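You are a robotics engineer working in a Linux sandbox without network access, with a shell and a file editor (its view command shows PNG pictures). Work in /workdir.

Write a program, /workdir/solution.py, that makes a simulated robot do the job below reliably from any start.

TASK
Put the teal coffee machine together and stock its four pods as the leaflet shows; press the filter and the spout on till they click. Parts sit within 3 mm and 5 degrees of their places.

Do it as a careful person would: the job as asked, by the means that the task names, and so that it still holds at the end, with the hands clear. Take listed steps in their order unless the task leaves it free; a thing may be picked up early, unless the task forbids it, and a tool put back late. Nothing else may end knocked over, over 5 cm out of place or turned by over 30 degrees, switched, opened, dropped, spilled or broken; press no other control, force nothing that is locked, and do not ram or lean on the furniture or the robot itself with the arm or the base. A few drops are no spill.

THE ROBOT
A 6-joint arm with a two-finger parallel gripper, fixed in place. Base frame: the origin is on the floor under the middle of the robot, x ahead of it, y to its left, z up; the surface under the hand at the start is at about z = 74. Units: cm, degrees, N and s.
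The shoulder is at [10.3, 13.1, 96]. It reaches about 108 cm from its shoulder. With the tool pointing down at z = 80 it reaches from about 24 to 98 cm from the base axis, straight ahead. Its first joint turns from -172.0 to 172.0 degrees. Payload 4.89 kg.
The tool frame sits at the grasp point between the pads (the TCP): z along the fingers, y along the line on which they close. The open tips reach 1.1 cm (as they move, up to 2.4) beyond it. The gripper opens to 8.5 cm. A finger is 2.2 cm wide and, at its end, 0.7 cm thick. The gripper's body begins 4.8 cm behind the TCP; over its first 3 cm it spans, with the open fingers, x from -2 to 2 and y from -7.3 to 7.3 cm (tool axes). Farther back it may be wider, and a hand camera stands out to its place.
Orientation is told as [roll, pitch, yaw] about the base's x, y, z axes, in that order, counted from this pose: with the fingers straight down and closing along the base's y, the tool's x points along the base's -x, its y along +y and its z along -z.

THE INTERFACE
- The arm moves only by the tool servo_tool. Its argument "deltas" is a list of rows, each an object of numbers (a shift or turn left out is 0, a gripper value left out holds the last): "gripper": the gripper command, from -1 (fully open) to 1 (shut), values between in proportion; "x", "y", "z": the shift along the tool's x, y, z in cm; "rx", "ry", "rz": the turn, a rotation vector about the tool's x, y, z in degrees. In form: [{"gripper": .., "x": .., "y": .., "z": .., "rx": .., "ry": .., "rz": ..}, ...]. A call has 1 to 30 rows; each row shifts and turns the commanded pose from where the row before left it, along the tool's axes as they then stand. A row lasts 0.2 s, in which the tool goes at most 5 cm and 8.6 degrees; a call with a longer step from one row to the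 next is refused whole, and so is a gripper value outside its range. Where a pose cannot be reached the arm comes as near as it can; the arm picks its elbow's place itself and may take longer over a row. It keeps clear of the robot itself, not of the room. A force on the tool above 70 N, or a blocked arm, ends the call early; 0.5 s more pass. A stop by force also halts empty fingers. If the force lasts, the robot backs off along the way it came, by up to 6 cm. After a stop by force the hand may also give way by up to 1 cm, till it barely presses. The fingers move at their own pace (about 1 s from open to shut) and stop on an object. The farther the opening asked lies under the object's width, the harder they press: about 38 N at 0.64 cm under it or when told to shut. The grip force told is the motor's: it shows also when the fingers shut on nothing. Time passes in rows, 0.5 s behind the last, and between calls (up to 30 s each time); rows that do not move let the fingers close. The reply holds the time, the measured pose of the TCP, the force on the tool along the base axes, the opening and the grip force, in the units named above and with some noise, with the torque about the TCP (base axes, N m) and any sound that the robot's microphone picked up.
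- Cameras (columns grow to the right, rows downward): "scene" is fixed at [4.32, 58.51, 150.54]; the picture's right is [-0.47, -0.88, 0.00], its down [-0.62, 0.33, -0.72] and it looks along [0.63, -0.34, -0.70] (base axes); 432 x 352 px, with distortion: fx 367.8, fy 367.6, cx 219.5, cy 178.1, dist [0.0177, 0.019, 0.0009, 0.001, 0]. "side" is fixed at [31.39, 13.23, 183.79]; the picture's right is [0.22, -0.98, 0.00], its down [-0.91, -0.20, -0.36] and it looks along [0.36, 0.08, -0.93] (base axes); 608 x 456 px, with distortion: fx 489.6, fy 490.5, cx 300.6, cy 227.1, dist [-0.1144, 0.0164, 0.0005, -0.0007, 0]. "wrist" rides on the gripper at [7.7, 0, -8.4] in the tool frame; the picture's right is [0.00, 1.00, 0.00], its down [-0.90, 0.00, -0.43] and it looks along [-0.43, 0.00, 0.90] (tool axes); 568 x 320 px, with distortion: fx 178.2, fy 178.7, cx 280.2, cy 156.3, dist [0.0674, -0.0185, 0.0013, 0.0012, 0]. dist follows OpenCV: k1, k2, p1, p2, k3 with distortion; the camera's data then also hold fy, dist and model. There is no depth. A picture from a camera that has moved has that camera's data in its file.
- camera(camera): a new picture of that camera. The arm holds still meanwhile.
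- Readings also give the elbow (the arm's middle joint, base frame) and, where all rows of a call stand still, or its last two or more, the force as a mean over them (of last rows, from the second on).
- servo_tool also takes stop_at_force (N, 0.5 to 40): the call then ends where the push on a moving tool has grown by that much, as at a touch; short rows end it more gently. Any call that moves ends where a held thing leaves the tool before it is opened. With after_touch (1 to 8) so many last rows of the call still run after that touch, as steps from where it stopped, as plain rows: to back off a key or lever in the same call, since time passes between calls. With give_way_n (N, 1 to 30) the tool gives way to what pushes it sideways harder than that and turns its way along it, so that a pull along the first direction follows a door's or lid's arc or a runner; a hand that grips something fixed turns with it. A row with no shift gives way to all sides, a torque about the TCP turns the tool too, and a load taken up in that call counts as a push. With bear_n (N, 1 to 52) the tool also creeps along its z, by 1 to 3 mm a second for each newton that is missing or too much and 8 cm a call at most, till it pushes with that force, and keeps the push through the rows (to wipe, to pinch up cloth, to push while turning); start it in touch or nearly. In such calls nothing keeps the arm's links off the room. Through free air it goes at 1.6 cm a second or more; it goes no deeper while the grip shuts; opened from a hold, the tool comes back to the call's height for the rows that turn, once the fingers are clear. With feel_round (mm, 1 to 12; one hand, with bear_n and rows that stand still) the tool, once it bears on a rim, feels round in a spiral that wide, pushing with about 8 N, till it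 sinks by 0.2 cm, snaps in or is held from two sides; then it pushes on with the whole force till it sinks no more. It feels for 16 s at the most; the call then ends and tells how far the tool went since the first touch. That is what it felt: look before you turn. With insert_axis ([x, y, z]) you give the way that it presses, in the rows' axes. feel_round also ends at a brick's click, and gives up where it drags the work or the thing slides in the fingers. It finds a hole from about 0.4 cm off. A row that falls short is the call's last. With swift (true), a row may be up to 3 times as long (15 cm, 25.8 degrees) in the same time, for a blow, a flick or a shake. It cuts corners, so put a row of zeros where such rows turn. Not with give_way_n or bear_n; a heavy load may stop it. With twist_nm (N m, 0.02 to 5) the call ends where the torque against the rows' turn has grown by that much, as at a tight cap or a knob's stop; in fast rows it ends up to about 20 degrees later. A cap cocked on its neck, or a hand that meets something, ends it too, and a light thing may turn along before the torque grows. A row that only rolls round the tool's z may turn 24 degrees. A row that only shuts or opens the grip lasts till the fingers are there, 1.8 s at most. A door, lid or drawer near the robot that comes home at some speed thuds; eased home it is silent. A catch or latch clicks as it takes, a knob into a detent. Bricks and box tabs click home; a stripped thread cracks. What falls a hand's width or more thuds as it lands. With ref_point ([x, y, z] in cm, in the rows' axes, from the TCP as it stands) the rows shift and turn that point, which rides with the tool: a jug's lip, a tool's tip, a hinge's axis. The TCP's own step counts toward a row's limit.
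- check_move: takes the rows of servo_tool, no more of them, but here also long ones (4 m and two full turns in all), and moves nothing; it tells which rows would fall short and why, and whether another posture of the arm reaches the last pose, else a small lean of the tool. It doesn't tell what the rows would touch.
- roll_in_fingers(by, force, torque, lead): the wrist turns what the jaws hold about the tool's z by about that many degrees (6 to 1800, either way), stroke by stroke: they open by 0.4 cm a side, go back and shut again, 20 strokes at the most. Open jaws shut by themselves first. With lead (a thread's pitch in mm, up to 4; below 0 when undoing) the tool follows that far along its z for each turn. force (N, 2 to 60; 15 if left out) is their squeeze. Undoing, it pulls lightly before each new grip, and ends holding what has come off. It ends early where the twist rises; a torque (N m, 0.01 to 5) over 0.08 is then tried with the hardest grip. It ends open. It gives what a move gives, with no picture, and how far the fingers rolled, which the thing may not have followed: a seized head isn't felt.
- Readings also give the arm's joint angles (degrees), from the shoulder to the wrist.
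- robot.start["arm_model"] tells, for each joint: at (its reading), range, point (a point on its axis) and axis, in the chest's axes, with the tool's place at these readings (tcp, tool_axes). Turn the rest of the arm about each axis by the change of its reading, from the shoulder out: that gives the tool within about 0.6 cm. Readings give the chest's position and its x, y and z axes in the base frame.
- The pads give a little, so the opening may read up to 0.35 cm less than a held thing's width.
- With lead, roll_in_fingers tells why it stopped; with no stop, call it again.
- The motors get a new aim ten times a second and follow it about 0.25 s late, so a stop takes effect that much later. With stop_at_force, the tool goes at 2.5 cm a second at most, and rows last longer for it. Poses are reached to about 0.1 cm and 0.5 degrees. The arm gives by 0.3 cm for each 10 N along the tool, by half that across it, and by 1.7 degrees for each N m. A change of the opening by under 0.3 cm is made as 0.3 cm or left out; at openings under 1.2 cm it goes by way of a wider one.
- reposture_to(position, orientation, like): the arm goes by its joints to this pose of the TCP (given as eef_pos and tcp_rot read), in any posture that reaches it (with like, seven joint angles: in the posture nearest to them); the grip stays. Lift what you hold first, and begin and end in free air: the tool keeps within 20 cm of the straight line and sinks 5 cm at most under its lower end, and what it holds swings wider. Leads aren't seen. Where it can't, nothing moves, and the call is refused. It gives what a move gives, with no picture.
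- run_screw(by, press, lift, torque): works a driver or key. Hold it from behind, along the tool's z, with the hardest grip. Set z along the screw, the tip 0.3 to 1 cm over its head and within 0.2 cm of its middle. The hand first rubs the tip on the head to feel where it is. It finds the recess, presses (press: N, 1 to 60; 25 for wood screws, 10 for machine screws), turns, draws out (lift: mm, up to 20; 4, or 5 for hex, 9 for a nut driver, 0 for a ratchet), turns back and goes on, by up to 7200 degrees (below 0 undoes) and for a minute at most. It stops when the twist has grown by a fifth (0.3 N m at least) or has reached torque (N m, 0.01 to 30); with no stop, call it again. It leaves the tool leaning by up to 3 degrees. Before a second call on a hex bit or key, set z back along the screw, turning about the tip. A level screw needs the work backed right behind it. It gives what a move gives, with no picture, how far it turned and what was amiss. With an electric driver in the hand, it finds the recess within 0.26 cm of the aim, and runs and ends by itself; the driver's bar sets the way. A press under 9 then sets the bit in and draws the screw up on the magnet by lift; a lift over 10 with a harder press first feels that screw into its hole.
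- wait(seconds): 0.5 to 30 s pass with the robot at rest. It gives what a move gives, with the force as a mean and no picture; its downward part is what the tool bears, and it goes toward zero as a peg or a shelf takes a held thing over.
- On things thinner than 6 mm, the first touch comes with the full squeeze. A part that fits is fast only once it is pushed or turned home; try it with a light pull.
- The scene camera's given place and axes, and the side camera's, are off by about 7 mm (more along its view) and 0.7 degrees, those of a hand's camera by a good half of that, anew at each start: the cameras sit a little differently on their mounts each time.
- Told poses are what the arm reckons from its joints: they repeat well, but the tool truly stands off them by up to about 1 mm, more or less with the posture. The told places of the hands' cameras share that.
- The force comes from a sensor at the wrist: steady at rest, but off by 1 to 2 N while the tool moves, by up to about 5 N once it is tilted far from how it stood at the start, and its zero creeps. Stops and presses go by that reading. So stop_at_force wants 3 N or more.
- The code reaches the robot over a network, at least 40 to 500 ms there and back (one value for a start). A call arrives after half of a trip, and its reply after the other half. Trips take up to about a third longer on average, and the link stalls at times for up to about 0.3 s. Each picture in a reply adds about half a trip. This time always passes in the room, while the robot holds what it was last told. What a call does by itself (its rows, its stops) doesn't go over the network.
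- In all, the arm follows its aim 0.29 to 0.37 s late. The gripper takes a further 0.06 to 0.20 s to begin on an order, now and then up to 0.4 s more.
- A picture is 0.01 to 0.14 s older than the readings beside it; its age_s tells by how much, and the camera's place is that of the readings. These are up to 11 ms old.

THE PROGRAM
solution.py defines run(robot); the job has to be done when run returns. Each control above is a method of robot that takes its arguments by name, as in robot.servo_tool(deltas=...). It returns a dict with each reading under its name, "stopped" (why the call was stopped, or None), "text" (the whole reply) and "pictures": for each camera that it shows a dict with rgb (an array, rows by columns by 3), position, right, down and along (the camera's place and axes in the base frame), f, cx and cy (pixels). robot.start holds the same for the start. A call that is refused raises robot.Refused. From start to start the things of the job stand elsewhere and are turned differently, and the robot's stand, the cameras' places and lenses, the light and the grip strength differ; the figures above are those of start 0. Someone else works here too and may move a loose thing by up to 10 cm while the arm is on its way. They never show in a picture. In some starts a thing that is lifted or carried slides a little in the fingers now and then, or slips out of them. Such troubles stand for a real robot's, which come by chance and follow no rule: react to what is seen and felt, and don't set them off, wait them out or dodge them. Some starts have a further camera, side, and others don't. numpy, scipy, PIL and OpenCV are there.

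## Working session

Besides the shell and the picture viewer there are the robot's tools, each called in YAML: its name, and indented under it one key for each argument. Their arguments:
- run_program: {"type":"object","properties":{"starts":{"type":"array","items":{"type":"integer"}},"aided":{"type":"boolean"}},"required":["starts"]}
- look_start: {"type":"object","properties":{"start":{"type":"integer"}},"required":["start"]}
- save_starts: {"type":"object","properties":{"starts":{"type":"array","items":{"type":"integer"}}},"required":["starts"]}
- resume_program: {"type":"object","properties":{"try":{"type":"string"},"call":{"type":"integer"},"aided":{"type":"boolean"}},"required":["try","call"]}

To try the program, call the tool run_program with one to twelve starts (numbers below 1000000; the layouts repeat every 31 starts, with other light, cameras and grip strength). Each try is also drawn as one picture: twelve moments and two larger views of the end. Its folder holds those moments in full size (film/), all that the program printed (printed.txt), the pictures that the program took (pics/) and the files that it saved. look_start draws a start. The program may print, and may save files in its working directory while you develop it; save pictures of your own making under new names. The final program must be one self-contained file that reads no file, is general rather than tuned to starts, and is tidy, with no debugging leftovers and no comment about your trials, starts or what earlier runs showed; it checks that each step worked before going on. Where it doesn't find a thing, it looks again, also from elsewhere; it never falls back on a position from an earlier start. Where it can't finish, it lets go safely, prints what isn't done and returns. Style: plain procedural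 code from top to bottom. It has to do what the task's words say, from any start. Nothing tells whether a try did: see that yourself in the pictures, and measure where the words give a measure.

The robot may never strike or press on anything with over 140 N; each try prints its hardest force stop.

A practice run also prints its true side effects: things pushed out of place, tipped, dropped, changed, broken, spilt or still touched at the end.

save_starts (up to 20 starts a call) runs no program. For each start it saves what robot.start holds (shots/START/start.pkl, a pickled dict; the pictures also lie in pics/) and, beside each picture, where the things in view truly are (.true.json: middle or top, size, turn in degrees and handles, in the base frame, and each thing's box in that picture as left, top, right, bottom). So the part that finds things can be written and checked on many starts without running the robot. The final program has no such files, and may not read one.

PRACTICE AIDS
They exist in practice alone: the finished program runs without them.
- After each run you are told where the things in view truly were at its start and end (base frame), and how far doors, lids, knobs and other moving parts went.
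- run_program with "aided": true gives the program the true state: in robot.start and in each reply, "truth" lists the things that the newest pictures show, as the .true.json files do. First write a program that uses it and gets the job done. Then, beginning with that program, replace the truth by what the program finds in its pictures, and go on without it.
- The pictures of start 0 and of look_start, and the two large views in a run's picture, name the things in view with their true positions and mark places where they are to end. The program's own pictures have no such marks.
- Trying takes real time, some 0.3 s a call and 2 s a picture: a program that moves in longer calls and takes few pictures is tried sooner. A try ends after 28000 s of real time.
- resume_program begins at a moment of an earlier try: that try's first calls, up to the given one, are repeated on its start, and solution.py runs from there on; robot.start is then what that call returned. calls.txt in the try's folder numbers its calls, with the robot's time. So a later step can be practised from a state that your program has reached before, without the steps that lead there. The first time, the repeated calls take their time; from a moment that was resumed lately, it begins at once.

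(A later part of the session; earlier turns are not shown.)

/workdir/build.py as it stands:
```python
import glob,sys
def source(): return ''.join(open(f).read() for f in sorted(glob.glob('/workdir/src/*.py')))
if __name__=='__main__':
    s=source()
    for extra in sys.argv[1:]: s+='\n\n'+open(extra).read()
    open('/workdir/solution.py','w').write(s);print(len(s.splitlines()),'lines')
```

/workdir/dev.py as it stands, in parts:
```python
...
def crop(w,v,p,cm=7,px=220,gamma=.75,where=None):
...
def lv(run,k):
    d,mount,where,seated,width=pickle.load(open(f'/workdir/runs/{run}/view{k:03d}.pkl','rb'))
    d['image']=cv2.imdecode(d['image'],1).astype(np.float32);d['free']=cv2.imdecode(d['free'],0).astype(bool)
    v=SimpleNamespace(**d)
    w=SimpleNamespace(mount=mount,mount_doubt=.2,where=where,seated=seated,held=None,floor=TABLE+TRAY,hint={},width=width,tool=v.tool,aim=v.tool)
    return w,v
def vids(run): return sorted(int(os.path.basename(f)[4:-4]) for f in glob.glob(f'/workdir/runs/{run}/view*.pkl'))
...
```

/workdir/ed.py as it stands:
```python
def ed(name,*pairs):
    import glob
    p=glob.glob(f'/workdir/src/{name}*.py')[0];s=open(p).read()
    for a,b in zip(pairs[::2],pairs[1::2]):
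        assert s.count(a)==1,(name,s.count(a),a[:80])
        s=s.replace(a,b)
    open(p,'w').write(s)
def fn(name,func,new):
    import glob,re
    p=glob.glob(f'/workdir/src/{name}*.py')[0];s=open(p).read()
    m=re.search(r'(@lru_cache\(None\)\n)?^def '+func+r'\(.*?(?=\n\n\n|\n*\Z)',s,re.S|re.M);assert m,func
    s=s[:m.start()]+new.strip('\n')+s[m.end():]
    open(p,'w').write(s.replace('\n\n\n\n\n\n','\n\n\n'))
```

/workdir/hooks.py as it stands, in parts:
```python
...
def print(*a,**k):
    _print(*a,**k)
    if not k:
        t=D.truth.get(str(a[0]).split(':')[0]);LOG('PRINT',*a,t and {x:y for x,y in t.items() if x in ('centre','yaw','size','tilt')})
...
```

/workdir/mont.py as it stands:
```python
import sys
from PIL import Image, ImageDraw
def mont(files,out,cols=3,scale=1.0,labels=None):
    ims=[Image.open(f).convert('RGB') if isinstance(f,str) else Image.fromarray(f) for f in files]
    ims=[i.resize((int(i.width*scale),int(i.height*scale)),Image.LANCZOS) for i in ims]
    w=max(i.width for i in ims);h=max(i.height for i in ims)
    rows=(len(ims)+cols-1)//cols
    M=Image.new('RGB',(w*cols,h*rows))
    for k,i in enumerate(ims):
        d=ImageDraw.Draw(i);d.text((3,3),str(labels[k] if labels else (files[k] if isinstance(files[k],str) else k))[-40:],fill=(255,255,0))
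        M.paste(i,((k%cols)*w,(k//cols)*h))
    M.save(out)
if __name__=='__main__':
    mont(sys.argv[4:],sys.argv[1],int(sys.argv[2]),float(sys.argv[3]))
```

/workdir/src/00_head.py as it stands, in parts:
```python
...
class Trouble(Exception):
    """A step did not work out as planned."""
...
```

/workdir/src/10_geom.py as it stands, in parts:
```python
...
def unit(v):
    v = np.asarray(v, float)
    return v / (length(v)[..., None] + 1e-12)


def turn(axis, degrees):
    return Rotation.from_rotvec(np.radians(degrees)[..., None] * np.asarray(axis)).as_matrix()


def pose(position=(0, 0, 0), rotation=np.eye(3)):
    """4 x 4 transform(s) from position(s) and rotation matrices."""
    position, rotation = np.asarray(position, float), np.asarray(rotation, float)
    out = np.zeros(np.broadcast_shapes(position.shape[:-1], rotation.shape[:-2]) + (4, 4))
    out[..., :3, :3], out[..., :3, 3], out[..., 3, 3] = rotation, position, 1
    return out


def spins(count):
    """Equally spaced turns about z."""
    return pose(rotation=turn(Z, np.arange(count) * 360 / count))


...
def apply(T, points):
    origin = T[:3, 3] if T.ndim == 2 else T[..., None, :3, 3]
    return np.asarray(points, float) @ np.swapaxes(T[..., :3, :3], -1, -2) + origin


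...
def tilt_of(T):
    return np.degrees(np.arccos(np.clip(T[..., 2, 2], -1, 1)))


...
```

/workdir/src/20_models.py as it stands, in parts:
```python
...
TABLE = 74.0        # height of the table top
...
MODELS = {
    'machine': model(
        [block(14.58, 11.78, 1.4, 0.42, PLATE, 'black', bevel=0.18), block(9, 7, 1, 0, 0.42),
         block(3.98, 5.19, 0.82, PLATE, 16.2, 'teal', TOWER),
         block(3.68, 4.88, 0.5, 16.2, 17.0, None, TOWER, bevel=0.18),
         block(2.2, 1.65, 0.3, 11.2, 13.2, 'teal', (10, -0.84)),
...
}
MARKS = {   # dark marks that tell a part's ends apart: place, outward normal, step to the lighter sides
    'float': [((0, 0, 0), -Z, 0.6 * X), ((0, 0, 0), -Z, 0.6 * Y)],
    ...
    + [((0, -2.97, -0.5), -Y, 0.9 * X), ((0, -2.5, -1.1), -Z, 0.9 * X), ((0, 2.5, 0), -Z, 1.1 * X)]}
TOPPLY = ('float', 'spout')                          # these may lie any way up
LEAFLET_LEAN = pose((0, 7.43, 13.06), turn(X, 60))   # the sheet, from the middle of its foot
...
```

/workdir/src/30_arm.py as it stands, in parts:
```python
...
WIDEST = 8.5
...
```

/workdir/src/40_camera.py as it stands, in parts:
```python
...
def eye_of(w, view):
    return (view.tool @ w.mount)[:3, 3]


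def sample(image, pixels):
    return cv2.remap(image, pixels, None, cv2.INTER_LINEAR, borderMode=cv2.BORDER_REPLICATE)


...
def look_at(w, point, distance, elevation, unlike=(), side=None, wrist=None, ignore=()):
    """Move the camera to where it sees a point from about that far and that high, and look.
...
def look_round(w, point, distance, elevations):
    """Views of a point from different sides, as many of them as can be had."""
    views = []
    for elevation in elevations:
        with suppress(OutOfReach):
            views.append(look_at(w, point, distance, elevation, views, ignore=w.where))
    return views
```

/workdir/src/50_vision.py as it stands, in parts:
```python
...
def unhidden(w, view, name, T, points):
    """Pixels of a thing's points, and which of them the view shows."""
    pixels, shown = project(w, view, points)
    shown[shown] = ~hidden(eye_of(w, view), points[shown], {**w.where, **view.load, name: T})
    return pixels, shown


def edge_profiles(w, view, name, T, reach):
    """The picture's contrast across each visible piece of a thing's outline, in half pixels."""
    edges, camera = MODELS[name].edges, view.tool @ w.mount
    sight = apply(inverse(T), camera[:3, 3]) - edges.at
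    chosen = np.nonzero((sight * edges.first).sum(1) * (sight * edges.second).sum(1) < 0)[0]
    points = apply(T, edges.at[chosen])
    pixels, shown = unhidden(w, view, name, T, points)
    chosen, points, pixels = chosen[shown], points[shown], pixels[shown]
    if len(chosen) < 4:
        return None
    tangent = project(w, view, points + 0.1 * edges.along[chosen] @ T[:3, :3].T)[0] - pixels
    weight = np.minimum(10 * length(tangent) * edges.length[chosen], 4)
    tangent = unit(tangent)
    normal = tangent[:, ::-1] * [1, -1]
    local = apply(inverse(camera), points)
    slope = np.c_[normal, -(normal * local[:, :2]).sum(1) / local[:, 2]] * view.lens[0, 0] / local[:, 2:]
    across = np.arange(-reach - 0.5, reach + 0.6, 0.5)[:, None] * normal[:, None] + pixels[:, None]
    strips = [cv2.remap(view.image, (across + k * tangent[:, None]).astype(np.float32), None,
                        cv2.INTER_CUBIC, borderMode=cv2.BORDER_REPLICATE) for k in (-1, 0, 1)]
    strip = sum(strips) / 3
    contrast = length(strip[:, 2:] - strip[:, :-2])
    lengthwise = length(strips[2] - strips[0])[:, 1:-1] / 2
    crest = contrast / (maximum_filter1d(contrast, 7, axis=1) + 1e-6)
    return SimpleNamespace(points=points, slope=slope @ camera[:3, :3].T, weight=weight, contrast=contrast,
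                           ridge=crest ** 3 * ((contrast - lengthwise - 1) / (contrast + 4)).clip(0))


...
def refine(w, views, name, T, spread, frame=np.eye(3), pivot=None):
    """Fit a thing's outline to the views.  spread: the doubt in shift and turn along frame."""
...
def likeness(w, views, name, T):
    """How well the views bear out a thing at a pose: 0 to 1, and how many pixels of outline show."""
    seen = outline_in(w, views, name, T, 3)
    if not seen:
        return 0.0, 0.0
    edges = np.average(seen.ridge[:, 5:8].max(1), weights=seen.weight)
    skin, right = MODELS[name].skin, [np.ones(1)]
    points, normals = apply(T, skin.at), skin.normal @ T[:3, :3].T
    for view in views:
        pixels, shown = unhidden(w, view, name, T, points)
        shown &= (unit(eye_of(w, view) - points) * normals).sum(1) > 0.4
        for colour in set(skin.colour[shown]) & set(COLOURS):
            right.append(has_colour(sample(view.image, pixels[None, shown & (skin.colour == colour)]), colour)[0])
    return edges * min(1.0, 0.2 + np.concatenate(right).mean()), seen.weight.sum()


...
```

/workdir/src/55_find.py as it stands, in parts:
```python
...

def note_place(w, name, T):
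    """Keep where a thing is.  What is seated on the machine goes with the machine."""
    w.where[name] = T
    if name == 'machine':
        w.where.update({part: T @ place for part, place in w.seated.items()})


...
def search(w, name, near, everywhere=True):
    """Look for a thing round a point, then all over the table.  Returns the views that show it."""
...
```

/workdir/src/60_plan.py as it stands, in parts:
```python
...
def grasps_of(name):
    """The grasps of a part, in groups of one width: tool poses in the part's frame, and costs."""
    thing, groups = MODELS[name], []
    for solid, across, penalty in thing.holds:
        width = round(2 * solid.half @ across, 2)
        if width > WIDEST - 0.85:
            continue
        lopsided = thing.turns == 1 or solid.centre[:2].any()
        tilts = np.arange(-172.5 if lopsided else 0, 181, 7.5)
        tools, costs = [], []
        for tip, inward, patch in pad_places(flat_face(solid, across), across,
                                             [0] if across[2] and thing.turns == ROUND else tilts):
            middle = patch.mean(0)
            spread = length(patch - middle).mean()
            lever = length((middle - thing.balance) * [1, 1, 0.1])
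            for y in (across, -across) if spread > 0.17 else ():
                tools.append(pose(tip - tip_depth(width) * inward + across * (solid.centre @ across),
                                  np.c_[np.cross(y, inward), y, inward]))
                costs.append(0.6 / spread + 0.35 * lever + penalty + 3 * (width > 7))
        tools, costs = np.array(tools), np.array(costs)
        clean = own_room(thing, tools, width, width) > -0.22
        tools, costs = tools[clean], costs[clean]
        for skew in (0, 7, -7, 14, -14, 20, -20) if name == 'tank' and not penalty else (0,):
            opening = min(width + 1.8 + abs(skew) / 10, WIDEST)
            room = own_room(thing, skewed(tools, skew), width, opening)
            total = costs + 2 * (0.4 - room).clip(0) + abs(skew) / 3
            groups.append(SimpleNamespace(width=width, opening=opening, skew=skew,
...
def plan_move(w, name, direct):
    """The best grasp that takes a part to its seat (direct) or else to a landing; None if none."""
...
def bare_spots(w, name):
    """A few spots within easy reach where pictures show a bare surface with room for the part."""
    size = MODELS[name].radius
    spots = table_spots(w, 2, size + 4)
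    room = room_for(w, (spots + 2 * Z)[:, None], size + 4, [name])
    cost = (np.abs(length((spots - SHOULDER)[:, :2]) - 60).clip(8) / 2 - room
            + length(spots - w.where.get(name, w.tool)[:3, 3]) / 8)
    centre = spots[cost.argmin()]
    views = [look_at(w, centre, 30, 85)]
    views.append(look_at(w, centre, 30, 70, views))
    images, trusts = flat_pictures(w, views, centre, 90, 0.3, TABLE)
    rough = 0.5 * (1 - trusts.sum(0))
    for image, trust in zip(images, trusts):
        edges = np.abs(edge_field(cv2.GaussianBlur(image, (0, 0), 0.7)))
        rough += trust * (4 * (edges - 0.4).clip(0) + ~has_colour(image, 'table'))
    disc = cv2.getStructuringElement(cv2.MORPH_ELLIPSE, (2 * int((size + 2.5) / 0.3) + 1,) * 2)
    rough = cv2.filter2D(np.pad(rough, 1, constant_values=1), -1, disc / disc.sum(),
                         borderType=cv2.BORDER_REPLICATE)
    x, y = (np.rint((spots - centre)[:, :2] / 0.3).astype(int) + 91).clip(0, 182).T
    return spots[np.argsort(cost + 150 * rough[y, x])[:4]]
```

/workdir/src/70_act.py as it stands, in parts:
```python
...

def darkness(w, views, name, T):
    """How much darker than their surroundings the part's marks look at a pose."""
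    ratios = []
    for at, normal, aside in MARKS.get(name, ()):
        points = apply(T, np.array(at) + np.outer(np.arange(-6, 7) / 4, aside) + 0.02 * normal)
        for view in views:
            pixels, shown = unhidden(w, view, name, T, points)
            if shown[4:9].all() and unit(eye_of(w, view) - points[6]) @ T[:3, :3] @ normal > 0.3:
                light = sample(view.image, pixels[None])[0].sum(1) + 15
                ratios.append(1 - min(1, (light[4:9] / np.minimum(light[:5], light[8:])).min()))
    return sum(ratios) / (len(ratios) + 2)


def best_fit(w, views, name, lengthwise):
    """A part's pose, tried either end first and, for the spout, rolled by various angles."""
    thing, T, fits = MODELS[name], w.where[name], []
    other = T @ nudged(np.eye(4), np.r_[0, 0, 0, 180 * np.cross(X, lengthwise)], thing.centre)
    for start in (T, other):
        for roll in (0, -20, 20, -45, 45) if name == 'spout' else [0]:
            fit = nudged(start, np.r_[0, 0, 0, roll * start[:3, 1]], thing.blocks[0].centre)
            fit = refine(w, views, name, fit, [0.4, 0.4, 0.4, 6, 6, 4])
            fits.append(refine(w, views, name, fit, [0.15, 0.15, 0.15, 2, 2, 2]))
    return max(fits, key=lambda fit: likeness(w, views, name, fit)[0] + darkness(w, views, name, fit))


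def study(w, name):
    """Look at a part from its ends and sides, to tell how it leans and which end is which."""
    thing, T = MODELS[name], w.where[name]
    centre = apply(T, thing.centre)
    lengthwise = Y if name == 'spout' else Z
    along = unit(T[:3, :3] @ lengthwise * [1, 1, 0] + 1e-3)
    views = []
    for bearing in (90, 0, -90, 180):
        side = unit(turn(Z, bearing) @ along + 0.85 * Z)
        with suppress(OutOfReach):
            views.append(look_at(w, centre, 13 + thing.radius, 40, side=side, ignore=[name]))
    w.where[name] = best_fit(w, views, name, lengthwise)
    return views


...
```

View /workdir/v/b.png

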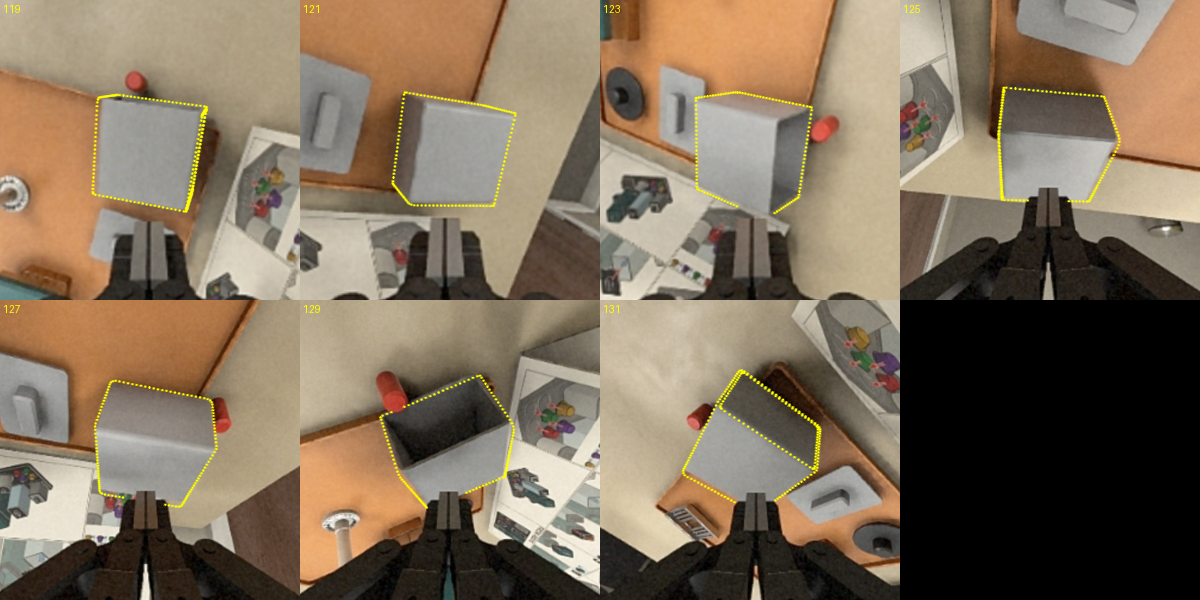

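View /workdir/v/a.png

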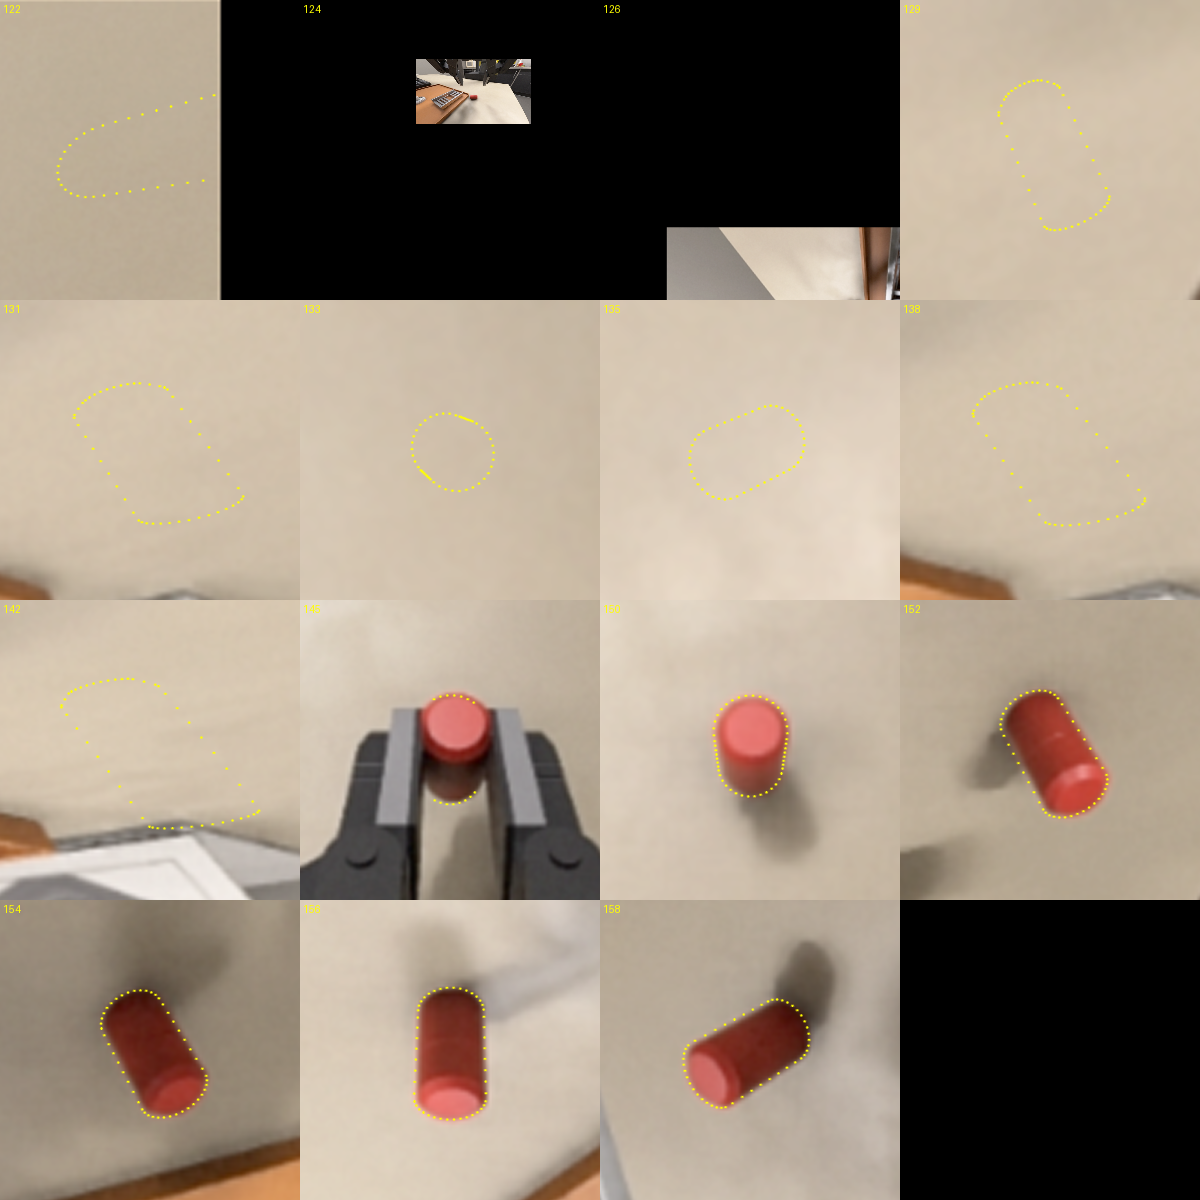

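```bash
cd /workdir && export OMP_NUM_THREADS=1 && python3 - <<'E'
from ed import *
import re
s=open('src/70_act.py').read()
dark=re.search(r'def darkness.*?(?=\n\n\n)',s,re.S).group(0)
fn('70','darkness','');fn('70','best_fit','')
dark=dark.replace("ratios.append(1 - min(1,","ratios.append(0.88 - min(1,").replace('"""How much darker than their surroundings the part\'s marks look at a pose."""','"""How well the views bear out the part\'s dark marks at a pose; below 0 if they are missing."""')
ed('55','def note_place(',dark+'''


def best_fit(w, views, name, T):
    """A part's pose, tried at various leans and in every way round that fills the same space."""
    def fitted(start):
        fit = refine(w, views, name, start, [0.4, 0.4, 0.4, 6, 6, 5])
        fit = refine(w, views, name, fit, [0.15, 0.15, 0.15, 2, 2, 2])
        return likeness(w, views, name, fit)[0] + darkness(w, views, name, fit), fit

    thing, flips = MODELS[name], [np.eye(3)]
    size = np.ptp(thing.corners, axis=0)
    for flip in Rotation.create_group('O').as_matrix():
        known = [np.abs(spin[:3, :3] - other.T @ flip).max() < 0.1 for other in flips for spin in spins(thing.turns)]
        if not any(known) and (np.abs(np.abs(flip) @ size - size) < 0.3 * size).all():
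            flips.append(flip)
    leans = turn(np.r_[[Z], np.eye(3), -np.eye(3)], np.array([0] + [22] * 6))
    for turns in (leans, flips, leans):
        starts = T @ pose(thing.centre) @ pose(rotation=turns) @ pose(-thing.centre)
        T = max(map(fitted, starts), key=lambda pair: pair[0])[1]
    return T


def note_place(''')
fn('70','study','''
def study(w, name):
    """Look at a part from its ends and sides, to tell how it leans and which end is which."""
    thing, T = MODELS[name], w.where[name]
    along = unit(T[:3, 1 if name == 'spout' else 2] * [1, 1, 0] + 1e-3)
    views = []
    for bearing in (90, 0, -90, 180):
        side = unit(turn(Z, bearing) @ along + 0.85 * Z)
        with suppress(OutOfReach):
            views.append(look_at(w, apply(T, thing.centre), 13 + thing.radius, 40, side=side, ignore=[name]))
    w.where[name] = best_fit(w, views, name, T)
    return views
''')
ed('60',"""    views = [look_at(w, centre, 30, 85)]
    views.append(look_at(w, centre, 30, 70, views))
""","""    views = look_round(w, centre, 30, [85, 70])
    if not views:
        raise Trouble('no bare spot can be seen')
""","if width > WIDEST - 0.85:","if width > WIDEST - 0.45:","+ penalty + 3 * (width > 7))","+ penalty + 3 * (width > 7) + 10 * (width > 7.7))")
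s=open('src/70_act.py').read();s=re.sub(r'\n{4,}','\n\n\n',s);open('src/70_act.py','w').write(s)
E
cat > e20.py <<'E'
exec(open('/workdir/dev.py').read())
cases=[('014_start313',131,'pod box'),('014_start313',145,'pod box'),('014_start317',131,'float'),('014_start317',158,'float'),('014_start317',172,'float')]+[(a,b,'spout') for a,b in [('011_start117',158),('012_start315',357),('012_start316',467),('012_start316',500),('012_start320',353),('012_start320',386),('012_start321',518),('012_start321',545)]]
ims=[]
for run,k,name in cases:
    ids=[i for i in vids(run) if i<=k][-4:]
    W=[lv(run,i) for i in ids];w=W[-1][0];V=[v for _,v in W]
    thing=MODELS[name];t=time.time()
    B=best_fit(w,V,name,w.where[name]);t=time.time()-t
    alt=[B]+[refine(w,V,name,B@pose(thing.centre)@pose(rotation=turn(a,d))@pose(-thing.centre),[.2,.2,.2,2,2,2]) for a,d in ([(Z,180)] if name=='spout' else [(X,180)] if name=='float' else [(X,90),(X,180),(X,270)])]
    print(run,k,name,np.round([(likeness(w,V,name,f)[0],darkness(w,V,name,f)) for f in alt],2).tolist(),round(t,1),B[2],B[:2,2])
    if name=='pod box' and k==131:
        w.where[name]=B;w.balked=[];w.floor=TABLE
        for d in (True,False):
            p=plan_move(w,name,d);print(p and (p.cost,p.group.width,180-tilt_of(p.pick)))
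        for v in V: ims.append(crop(w,v,apply(B,thing.centre),10,260,.6,{name:B}))
mont(ims,'v/sp.png',4)
E
python3 e20.py
```

```text
014_start313 131 pod box [[0.6, 0.0], [0.44, 0.0], [0.57, 0.0], [0.46, 0.0]] 1.8 [ 0.99  0.01  0.1  77.17] [-0.78  0.61]
(np.float64(11.63287531505047), np.float64(0.22), np.float64(46.54585850346024))
(np.float64(11.234956256834945), np.float64(0.22), np.float64(46.54585850346024))
014_start313 145 pod box [[0.63, 0.0], [0.49, 0.0], [0.58, 0.0], [0.42, 0.0]] 1.8 [-0.99 -0.01  0.1  77.17] [-0.78  0.61]
014_start317 131 float [[0.76, 0.32], [0.65, -0.02]] 1.1 [ 0.91 -0.4   0.04 74.8 ] [-0.43  0.9 ]
014_start317 158 float [[0.77, 0.0], [0.76, -0.07]] 0.9 [-0.01 -0.01  1.   74.08] [0.   0.01]
014_start317 172 float [[0.83, 0.0], [0.82, -0.05]] 0.9 [ 0.    0.    1.   74.08] [-0.  0.]
011_start117 158 spout [[0.6, 0.1], [0.56, -0.09]] 3.2 [-0.01  0.    1.   76.01] [-0.   -0.01]
012_start315 357 spout [[0.64, 0.14], [0.61, -0.09]] 2.8 [-0.01 -0.    1.   75.91] [ 0.01 -0.01]
012_start316 467 spout [[0.57, 0.25], [0.52, -0.04]] 3.3 [ 0.93 -0.11  0.35 76.25] [-0.61 -0.71]
012_start316 500 spout [[0.6, 0.11], [0.55, -0.08]] 2.6 [-0.01 -0.19  0.98 75.17] [ 0.08 -0.17]
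012_start320 353 spout [[0.56, 0.07], [0.48, 0.01]] 2.8 [ 0.97 -0.    0.24 75.76] [-0.72  0.65]
012_start320 386 spout [[0.42, 0.15], [0.34, -0.07]] 2.6 [-0.97 -0.    0.23 75.78] [0.86 0.46]
012_start321 518 spout [[0.61, 0.17], [0.52, -0.03]] 3.4 [-0.96  0.16  0.23 76.22] [-0.97  0.02]
012_start321 545 spout [[0.66, 0.16], [0.61, -0.09]] 2.7 [-0.   -0.19  0.98 75.08] [ 0.09 -0.16]
```

```bash
cd /workdir && export OMP_NUM_THREADS=1 && python3 - <<'E'
from ed import *
ed('55','def best_fit(','''def hollowness(w, views, name, T):
    """How much darker than its outside a vessel's mouth looks at a pose."""
    body, skin, ratios = MODELS[name].blocks[0], MODELS[name].skin, []
    mouth = body.mouth * skin.normal[:, 2] > 0.9
    for view in views if body.wall and body.colour != 'clear' else ():
        pixels, shown = skin_in(w, view, name, T)
        light = sample(view.image, pixels[None])[0].sum(1) + 15
        if min((shown & mouth).sum(), (shown & ~mouth).sum()) > 5:
            ratios.append(np.log(np.median(light[shown & ~mouth]) / np.median(light[shown & mouth])))
    return 0.2 * np.clip(ratios, -0.7, 0.7).sum() / (len(ratios) + 1)


def best_fit(''',
"""        return likeness(w, views, name, fit)[0] + darkness(w, views, name, fit), fit
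""","""        return likeness(w, views, name, fit)[0] + darkness(w, views, name, fit) + hollowness(w, views, name, fit), fit
""")
ed('50',"""    skin, right = MODELS[name].skin, [np.ones(1)]
    points, normals = apply(T, skin.at), skin.normal @ T[:3, :3].T
    for view in views:
        pixels, shown = unhidden(w, view, name, T, points)
        shown &= (unit(eye_of(w, view) - points) * normals).sum(1) > 0.4
""","""    skin, right = MODELS[name].skin, [np.ones(1)]
    for view in views:
        pixels, shown = skin_in(w, view, name, T)
""","def edge_profiles(",'''def skin_in(w, view, name, T):
    """Pixels of the points on a thing's faces, and which of them show and face the camera."""
    skin = MODELS[name].skin
    points = apply(T, skin.at)
    pixels, shown = unhidden(w, view, name, T, points)
    return pixels, shown & ((unit(eye_of(w, view) - points) @ T[:3, :3] * skin.normal).sum(1) > 0.4)


def edge_profiles(''')
E
cat > e24.py <<'E'
exec(open('/workdir/dev.py').read())
cases=[('014_start313',131,'pod box',4),('014_start313',145,'pod box',4),('014_start313',78,'jug',3),('014_start317',79,'jug',3),('014_start313',104,'pod box',2),('014_start317',102,'pod box',2),('014_start311',38,'drip tray',2),('014_start312',38,'drip tray',2)]
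for run,k,name,n in cases:
    ids=[i for i in vids(run) if i<=k][-n:]
    W=[lv(run,i) for i in ids];w=W[-1][0];V=[v for _,v in W]
    if name not in w.where: w=lv(run,[i for i in vids(run) if i>k][0])[0]
    thing=MODELS[name];t=time.time()
    B=best_fit(w,V,name,w.where[name]);t=time.time()-t
    alt=[B]+[refine(w,V,name,B@pose(thing.centre)@pose(rotation=turn(a,d))@pose(-thing.centre),[.2,.2,.2,2,2,2]) for a,d in ([(X,180)] if name!='pod box' else [(X,90),(X,180),(X,270)])]
    print(run,k,name,np.round([(likeness(w,V,name,f)[0],hollowness(w,V,name,f)) for f in alt],2).tolist(),round(t,1),B[2],B[:2,2])
E
python3 e24.py
```

```text
014_start313 131 pod box [[0.6, 0.07], [0.44, 0.03], [0.57, 0.07], [0.46, 0.07]] 2.1 [ 0.99  0.01  0.1  77.17] [-0.78  0.61]
014_start313 145 pod box [[0.63, 0.07], [0.49, 0.07], [0.58, 0.07], [0.42, 0.04]] 2.1 [-0.99 -0.01  0.1  77.17] [-0.78  0.61]
014_start313 78 jug [[0.63, 0.0], [0.68, -0.07]] 1.8 [-0.06  0.15 -0.99 83.97] [-0.06 -0.15]
014_start317 79 jug [[0.69, 0.05], [0.62, 0.0]] 1.7 [ 0.01 -0.01  1.   74.33] [-0.01  0.01]
014_start313 104 pod box [[0.52, 0.0], [0.42, 0.0], [0.47, 0.0], [0.45, 0.0]] 1.1 [-0.    0.01  1.   74.13] [0.   0.01]
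014_start317 102 pod box [[0.45, 0.0], [0.36, 0.0], [0.36, 0.0], [0.43, 0.0]] 1.1 [ 0.06 -0.02  1.   74.26] [-0.02 -0.06]
014_start311 38 drip tray [[0.66, 0.0], [0.64, -0.03]] 1.2 [ 0.03  0.05 -1.   76.17] [0.01 0.06]
014_start312 38 drip tray [[0.65, 0.0], [0.63, -0.01]] 0.7 [-0.02 -0.05 -1.   76.51] [-0.02 -0.05]
```

```bash
cd /workdir && export OMP_NUM_THREADS=1 && cat > e25.py <<'E'
exec(open('/workdir/dev.py').read())
cases=[('014_start313',78,'jug',3),('014_start317',79,'jug',3),('014_start311',38,'drip tray',2),('014_start311',53,'drip tray',1),('014_start312',56,'drip tray',1),('014_start317',120,'pod box',2)]
ims=[]
for run,k,name,n in cases:
    ids=[i for i in vids(run) if i<=k][-n:]
    W=[lv(run,i) for i in ids];w=W[-1][0];V=[v for _,v in W]
    if name not in w.where or k==78: w=lv(run,[i for i in vids(run) if i>k][0])[0]
    for v in V: ims.append(crop(w,v,apply(w.where[name],MODELS[name].centre),7,240,.8))
mont(ims,'v/a.png',6)
E
python3 e25.py
```

```text
(no output)
```

View /workdir/v/a.png

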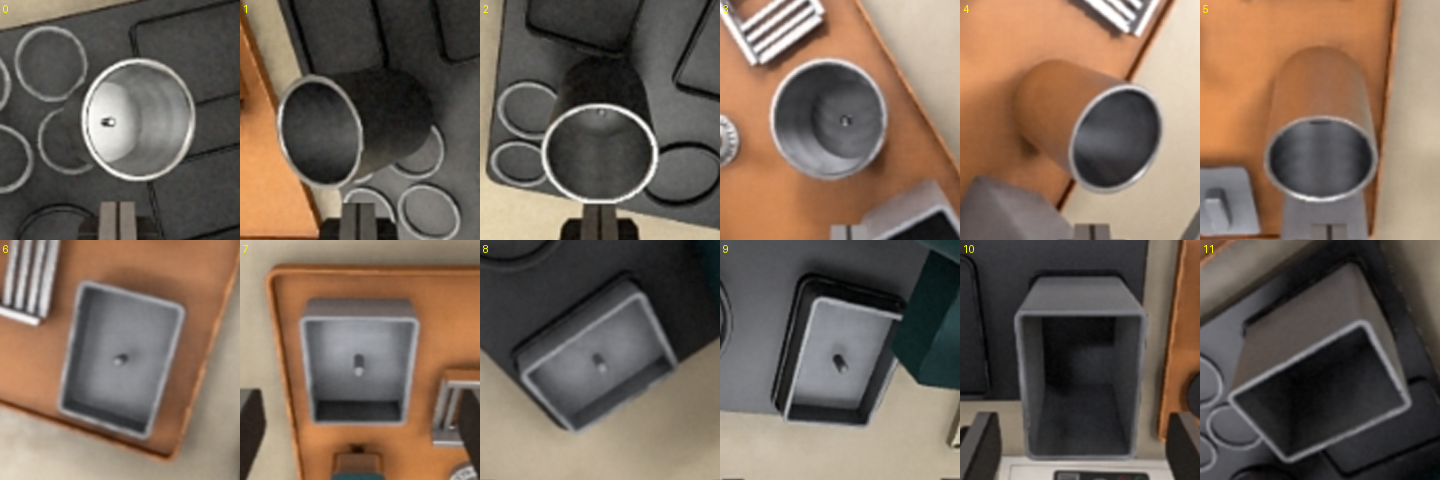

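```bash
cd /workdir && export OMP_NUM_THREADS=1 && python3 - <<'E'
from ed import *
import re
fn('55','hollowness','')
fn('55','darkness','''
def markings(w, views, name, T):
    """How well the views bear out the part's marks at a pose; below 0 if they are missing."""
    depths = []
    for at, normal, aside, shade in MARKS.get(name, ()):
        points = apply(T, np.array(at) + np.outer(np.arange(-6, 7) / 4, aside) + 0.04 * normal)
        for view in views:
            if unit(eye_of(w, view) - points[6]) @ T[:3, :3] @ normal > 0.3:
                pixels, shown = unhidden(w, view, name, T, points)
                light = (sample(view.image, pixels[None])[0].sum(1) + 15) ** -shade
                if shown[4:9].all():
                    depths.append(1 - min(1, (light[4:9] / np.minimum(light[:5], light[8:])).min()))
    return (sum(depths) - 0.1 * len(depths)) / (len(depths) + 2)
''')
ed('55'," + darkness(w, views, name, fit) + hollowness(w, views, name, fit), fit"," + markings(w, views, name, fit), fit")
s=open('src/20_models.py').read()
a=s.index('MARKS = {');b=s.index('TOPPLY =')
s=s[:a]+'''DARK, LIGHT = -1, 1
MARKS = {   # what tells a part's ends apart: place, outward normal, step to either side, shade
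    'float': [((0, 0, 0), -Z, 0.6 * aside, DARK) for aside in (X, Y)],
    'spout': [((1.4 * s, 1.3, z), s * X, 0.4 * Y, DARK) for s in (-1, 1) for z in (0.3, 0.7, 1.1)]
    + [((0.47 * s, -2.5, -0.5), s * X, 0.9 * Y, DARK) for s in (-1, 1)]
    + [((0, -2.97, -0.5), -Y, 0.9 * X, DARK), ((0, -2.5, -1.1), -Z, 0.9 * X, DARK),
       ((0, 2.5, 0), -Z, 1.1 * X, DARK)],
    **{name: [(b.centre + (b.half - 0.1) * aside + b.mouth * b.half * Z, b.mouth * Z, 0.45 * aside, LIGHT)
              for b in MODELS[name].blocks[:1] for aside in (X, -X, Y, -Y)]
       for name in ('jug', 'pod box', 'drip tray', 'tank', 'hood')}}
'''+s[b:]
open('src/20_models.py','w').write(s)
s=open('src/55_find.py').read();s=re.sub(r'\n{4,}','\n\n\n',s);open('src/55_find.py','w').write(s)
E
sed -i 's/darkness(/markings(/g' hooks.py e20.py; sed -i 's/hollowness(/markings(/' e24.py; python3 e24.py; python3 e20.py | tail -11
```

```text
014_start313 131 pod box [[0.6, -0.02], [0.44, -0.05], [0.57, -0.06], [0.46, -0.07]] 1.9 [ 0.99  0.01  0.1  77.17] [-0.78  0.61]
014_start313 145 pod box [[0.63, 0.02], [0.49, -0.07], [0.58, -0.06], [0.42, -0.05]] 1.7 [-0.99 -0.01  0.1  77.17] [-0.78  0.61]
014_start313 78 jug [[0.68, 0.36], [0.63, 0.0]] 1.7 [-0.11 -0.12  0.99 76.54] [0.07 0.15]
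014_start317 79 jug [[0.69, 0.19], [0.63, 0.0]] 1.7 [ 0.01 -0.    1.   74.33] [-0.01  0.01]
014_start313 104 pod box [[0.52, 0.12], [0.42, 0.0], [0.47, 0.0], [0.45, 0.0]] 1.0 [-0.    0.01  1.   74.13] [0.   0.01]
014_start317 102 pod box [[0.45, 0.06], [0.36, 0.0], [0.36, 0.0], [0.43, 0.03]] 0.9 [ 0.06 -0.02  1.   74.26] [-0.02 -0.06]
014_start311 38 drip tray [[0.63, 0.12], [0.67, 0.0]] 1.1 [ 0.   -0.03  1.   74.13] [-0.02 -0.02]
014_start312 38 drip tray [[0.63, 0.14], [0.66, 0.0]] 0.8 [-0.03  0.01  1.   74.25] [-0.02  0.02]
014_start317 131 float [[0.76, 0.32], [0.65, -0.01]] 0.8 [ 0.91 -0.4   0.04 74.8 ] [-0.43  0.9 ]
014_start317 158 float [[0.77, 0.0], [0.76, -0.06]] 0.8 [-0.01 -0.01  1.   74.08] [0.   0.01]
014_start317 172 float [[0.83, 0.0], [0.82, -0.04]] 0.7 [ 0.    0.    1.   74.08] [-0.  0.]
011_start117 158 spout [[0.6, 0.12], [0.56, -0.07]] 2.1 [-0.01  0.    1.   76.01] [-0.   -0.01]
012_start315 357 spout [[0.65, 0.15], [0.61, -0.08]] 2.0 [ 0.01 -0.    1.   75.93] [-0.01  0.01]
012_start316 467 spout [[0.57, 0.27], [0.52, -0.02]] 2.5 [ 0.93 -0.11  0.35 76.25] [-0.61 -0.71]
012_start316 500 spout [[0.6, 0.14], [0.55, -0.07]] 1.9 [-0.01 -0.19  0.98 75.17] [ 0.08 -0.17]
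012_start320 353 spout [[0.56, 0.1], [0.48, 0.03]] 2.2 [ 0.97  0.    0.24 75.76] [-0.72  0.65]
012_start320 386 spout [[0.42, 0.16], [0.34, -0.06]] 2.0 [-0.97 -0.    0.23 75.78] [0.86 0.46]
012_start321 518 spout [[0.61, 0.18], [0.52, -0.01]] 2.6 [-0.96  0.16  0.23 76.22] [-0.97  0.02]
012_start321 545 spout [[0.66, 0.18], [0.61, -0.07]] 1.9 [-0.   -0.19  0.98 75.08] [ 0.09 -0.16]
```

```bash
cd /workdir && cat > stats.py <<'E'
import re,sys,glob,numpy as np,collections
np.set_printoptions(suppress=True,linewidth=200,precision=2)
num=lambda s:[float(x) for x in re.findall(r'-?\d+\.?\d*(?:e-?\d+)?',s)]
S=collections.defaultdict(lambda:collections.defaultdict(list))
for run in sys.argv[1:]:
  for f in sorted(glob.glob(f'/workdir/runs/{run}_*/log.txt')):
    part='';first=True
    for l in open(f):
        if '=====' in l: part=l.split('=====')[1].split('clock')[0].strip();first=True;fh=True
        elif 'let go at' in l:
            e=num(l.split('at')[1])
            if abs(e[0])<2: S[part]['go'].append(e[:3])
        elif '  hold' in l and 'err' in l and fh: S[part]['hold'].append(num(l.split('err')[1])[:3]);fh=False
        elif 'stop_at=5' in l and first: first=False;S[part]['touch'].append(num(l.split(' at ')[1])[:3])
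        elif 'sits' in l: S[part]['seen'].append(num(l.split('seen')[1])[:3])
        elif 'stop_at=12' in l: S[part]['push'].append(1)
        elif 'feel_ro' in l: S[part]['feel'].append(1)
for p,d in S.items():
    g=np.array(d['go']);h=np.array(d['hold'] or [[0,0,0]]);t=np.array(d['touch'] or [[0,0,0]]);s=np.array(d['seen'])
    if len(g): print(f'{p:10s} n{len(g):2d} push{len(d["push"])} feel{len(d["feel"])} go z {g[:,2].mean():.2f} [{g[:,2].min():.2f} {g[:,2].max():.2f}] hold z {h[:,2].mean():.2f}±{h[:,2].std():.2f} xy rms {np.sqrt((h[:,:2]**2).sum(1).mean()):.2f} seen {s.mean(0)} touch',np.sort(t[:,2])[-5:])
E
python3 stats.py 011 012 014; cat shapefit.py | head -60
```

```text
exec(open('/workdir/dev.py').read())
from scipy.spatial import cKDTree
np.set_printoptions(suppress=True,linewidth=220,precision=2)
cal=pickle.load(open('cal12c.pkl','rb'))
names=sys.argv[1].split(',') if len(sys.argv)>1 else None
# basis per block: ex0 ey0 z0 ex1 ey1 z1 sx sy round
BAS={};off={};N=0
def basis(n):
    m=MODELS[n];sp={'machine':.5}.get(n,.35);B=[];k=0;nb=len(m.blocks)
    tot=len(m.edges.at);out=np.zeros((tot,3,9*(nb+2)))
    for i,b in enumerate(m.blocks):
        c=len(edge_samples([b],[],sp).at);p=m.edges.at[k:k+c]-b.centre
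        t=np.clip((p[:,2]/b.half[2]+1)/2,0,1);t=np.where(b.half[2]>.4,np.clip((t-.2)/.6,0,1),t)
        inner=b.half[:2]-b.rounding
        d=unit((np.abs(p[:,:2])-inner).clip(0))*np.sign(p[:,:2]);rnd=inner.max()<.01
        ex=d*[1,0] if rnd else np.sign(p[:,:2])*[1,0]; ey=d*[0,1] if rnd else np.sign(p[:,:2])*[0,1]
        if rnd: ex,ey=d,0*d
        o=out[k:k+c,:,9*i:9*i+9]
        o[:,:2,0]=ex*(1-t[:,None]);o[:,:2,1]=ey*(1-t[:,None]);o[:,2,2]=1-t
        o[:,:2,3]=ex*t[:,None];o[:,:2,4]=ey*t[:,None];o[:,2,5]=t
        if n=='machine' and i: o[:,0,6]=1;o[:,1,7]=1
        if not rnd: o[:,:2,8]=(d-np.sign(p[:,:2]))*(np.abs(d).min(1)>.05)[:,None]
        k+=c
    p=m.edges.at[k:];o=out[k:,:,9*nb:]
    if n=='machine':
        cs=np.array(list(POD_RINGS.values()));j=length(p[:,None,:2]-cs).argmin(1);d=p[:,:2]-cs[j];big=length(d)>2.1
        o[big,:2,0]=unit(d[big]);o[big,2,2]=1;o[~big,:2,3]=unit(d[~big]);o[~big,2,5]=1;o[:,0,6]=1;o[:,1,7]=1
        rim=np.nonzero(p[:,2]>2.74)[0];o[rim]=0
        for j in rim:
            i=min(range(nb-4,nb),key=lambda i:abs(distance_to(m.blocks[i],p[j])));b=m.blocks[i];q=p[j,:2]-b.centre[:2]
            out[k+j,0,9*i+6]=out[k+j,1,9*i+7]=1
            o[j,:2,8]=unit((np.abs(q)-b.half[:2]+b.rounding).clip(0))*np.sign(q);o[j,2,4]=1
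    elif len(p):
        if n=='jug': o[:,:2,3]=unit(p[:,:2])
        else: o[:,0,3]=np.sign(p[:,0]);o[:,1,4]=np.sign(p[:,1])
        o[:,2,5]=1
    return out[:,:,:9*(nb+1)]
ALL=list(NAMES.values())
for n in ALL: BAS[n]=basis(n);off[n]=N;N+=BAS[n].shape[2]
trees={n:cKDTree(MODELS[n].edges.at) for n in ALL};AT={n:MODELS[n].edges.at.copy() for n in ALL}
data=[]
for s in range(12):
    w,V=load_views(f'runs/009_start{s}/look.pkl');w.mount,w.where=cal[s];tw=true_where(s)
    if s==3: tw['machine']=w.where['machine']
    tw['machine'][2,3]=74;w.where.update(tw)
    if s==7: del w.where['float']
    del w.where['leaflet']
    data.append((w,V[4:],dict(w.where)))
shape=np.zeros(N)
def unhidden(w,view,name,T,points):
    pixels,shown=project(w,view,points)
    if len(points):
        idx=cKDTree(MODELS[name].edges.at).query(apply(inverse(T),points))[1]
        shown[shown]=~hidden(eye_of(w,view),apply(T,AT[name][idx])[shown],{**w.where,name:T})
    return pixels,shown
for it in range(6):
    H=np.eye(N)/.15**2;g=-shape/.15**2;back=[];cnt=0;ss=0
    for w,V,tw in data:
        ns=list(w.where);M=6+3*len(ns)
        A=np.diag(np.r_[np.full(6,1.),np.tile([1/.06**2,1/.06**2,1/.5**2],len(ns))]);a=np.zeros(M);C=np.zeros((M,N))Traceback (most recent call last):
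  File "/workdir/stats.py", line 15, in <module>
    elif 'sits' in l: S[part]['seen'].append(num(l.split('seen')[1])[:3])
                                                 ~~~~~~~~~~~~~~~^^^
IndexError: list index out of range
```

```bash
cd /workdir && sed -i "s/elif 'sits' in l:/elif '  sits' in l and 'seen' in l:/" stats.py && python3 stats.py 011 012 014
```

```text
brew unit  n 8 push2 feel2 go z 0.06 [-0.05 0.42] hold z -0.07±0.08 xy rms 0.09 seen [ 0.01 -0.15  0.01] touch [-0.01  0.03  0.44  0.6   3.99]
hood       n 7 push2 feel0 go z -0.01 [-0.07 0.03] hold z -0.05±0.08 xy rms 0.07 seen [ 0.   -0.05 -0.03] touch [-0.01 -0.    0.03  0.71  0.83]
spout      n 6 push0 feel0 go z 0.01 [-0.13 0.28] hold z 0.00±0.00 xy rms 0.00 seen [ 0.04 -0.03 -0.02] touch [0.05 0.14 0.17 1.16 1.26]
pod box    n15 push2 feel1 go z -0.04 [-0.17 0.15] hold z -0.09±0.07 xy rms 0.08 seen [-0.04  0.   -0.06] touch [0.02 0.03 0.04 0.27 0.58]
box lid    n11 push0 feel0 go z -0.08 [-0.13 -0.01] hold z -0.09±0.08 xy rms 0.09 seen [ 0.   -0.01 -0.01] touch [-0.09 -0.07 -0.03 -0.03 -0.01]
red pod    n 6 push1 feel0 go z 0.01 [-0.12 0.19] hold z 0.00±0.00 xy rms 0.00 seen [ 0.04 -0.07 -0.04] touch [-0.08 -0.07  0.05  0.19  0.24]
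green pod  n 6 push0 feel0 go z -0.02 [-0.12 0.14] hold z -0.21±0.09 xy rms 0.16 seen [ 0.05 -0.1   0.02] touch [-0.1  -0.08 -0.04  0.05  0.14]
drip tray  n16 push9 feel2 go z -0.08 [-0.16 -0.00] hold z -0.11±0.08 xy rms 0.17 seen [ 0.03  0.   -0.17] touch [0.39 0.39 0.39 0.4  0.44]
float      n13 push1 feel0 go z -0.00 [-0.06 0.07] hold z -0.02±0.09 xy rms 0.09 seen [ 0.01  0.07 -0.02] touch [0.02 0.03 0.04 0.07 1.15]
cup grid   n12 push0 feel0 go z -0.02 [-0.19 0.04] hold z -0.03±0.09 xy rms 0.08 seen [-0.   -0.02 -0.03] touch [0.01 0.02 0.02 0.04 0.04]
jug        n16 push4 feel0 go z -0.08 [-0.19 0.20] hold z -0.17±0.07 xy rms 0.10 seen [ 0.01  0.02 -0.04] touch [0.2  0.25 0.25 0.27 0.28]
whisk      n13 push4 feel1 go z -0.01 [-0.23 0.12] hold z -0.02±0.11 xy rms 0.11 seen [ 0.   -0.04 -0.05] touch [0.07 0.25 1.24 1.34 1.4 ]
round lid  n11 push0 feel0 go z -0.06 [-0.13 0.02] hold z -0.08±0.07 xy rms 0.10 seen [ 0.04  0.03 -0.  ] touch [-0.06 -0.04 -0.03 -0.02  0.02]
tank       n 8 push2 feel0 go z 0.00 [-0.06 0.06] hold z -0.01±0.03 xy rms 0.10 seen [0.02 0.04 0.04] touch [-0.01  0.05  0.06  0.3   0.45]
filter     n 8 push0 feel0 go z 0.07 [-0.04 0.30] hold z 0.00±0.00 xy rms 0.00 seen [-0.02 -0.01  0.05] touch [0.14 0.14 0.21 0.28 1.33]
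tank lid   n 8 push0 feel0 go z -0.07 [-0.12 0.05] hold z -0.08±0.09 xy rms 0.12 seen [ 0.02 -0.05 -0.01] touch [-0.1  -0.09 -0.07 -0.02  0.05]
purple pod n 5 push0 feel0 go z -0.12 [-0.19 -0.07] hold z -0.20±0.10 xy rms 0.08 seen [0.01 0.03 0.05] touch [-0.19 -0.13 -0.13 -0.07 -0.07]
gold pod   n 5 push0 feel0 go z -0.10 [-0.17 -0.03] hold z -0.19±0.07 xy rms 0.10 seen [-0.02  0.02  0.01] touch [-0.15 -0.1  -0.06 -0.03]
```

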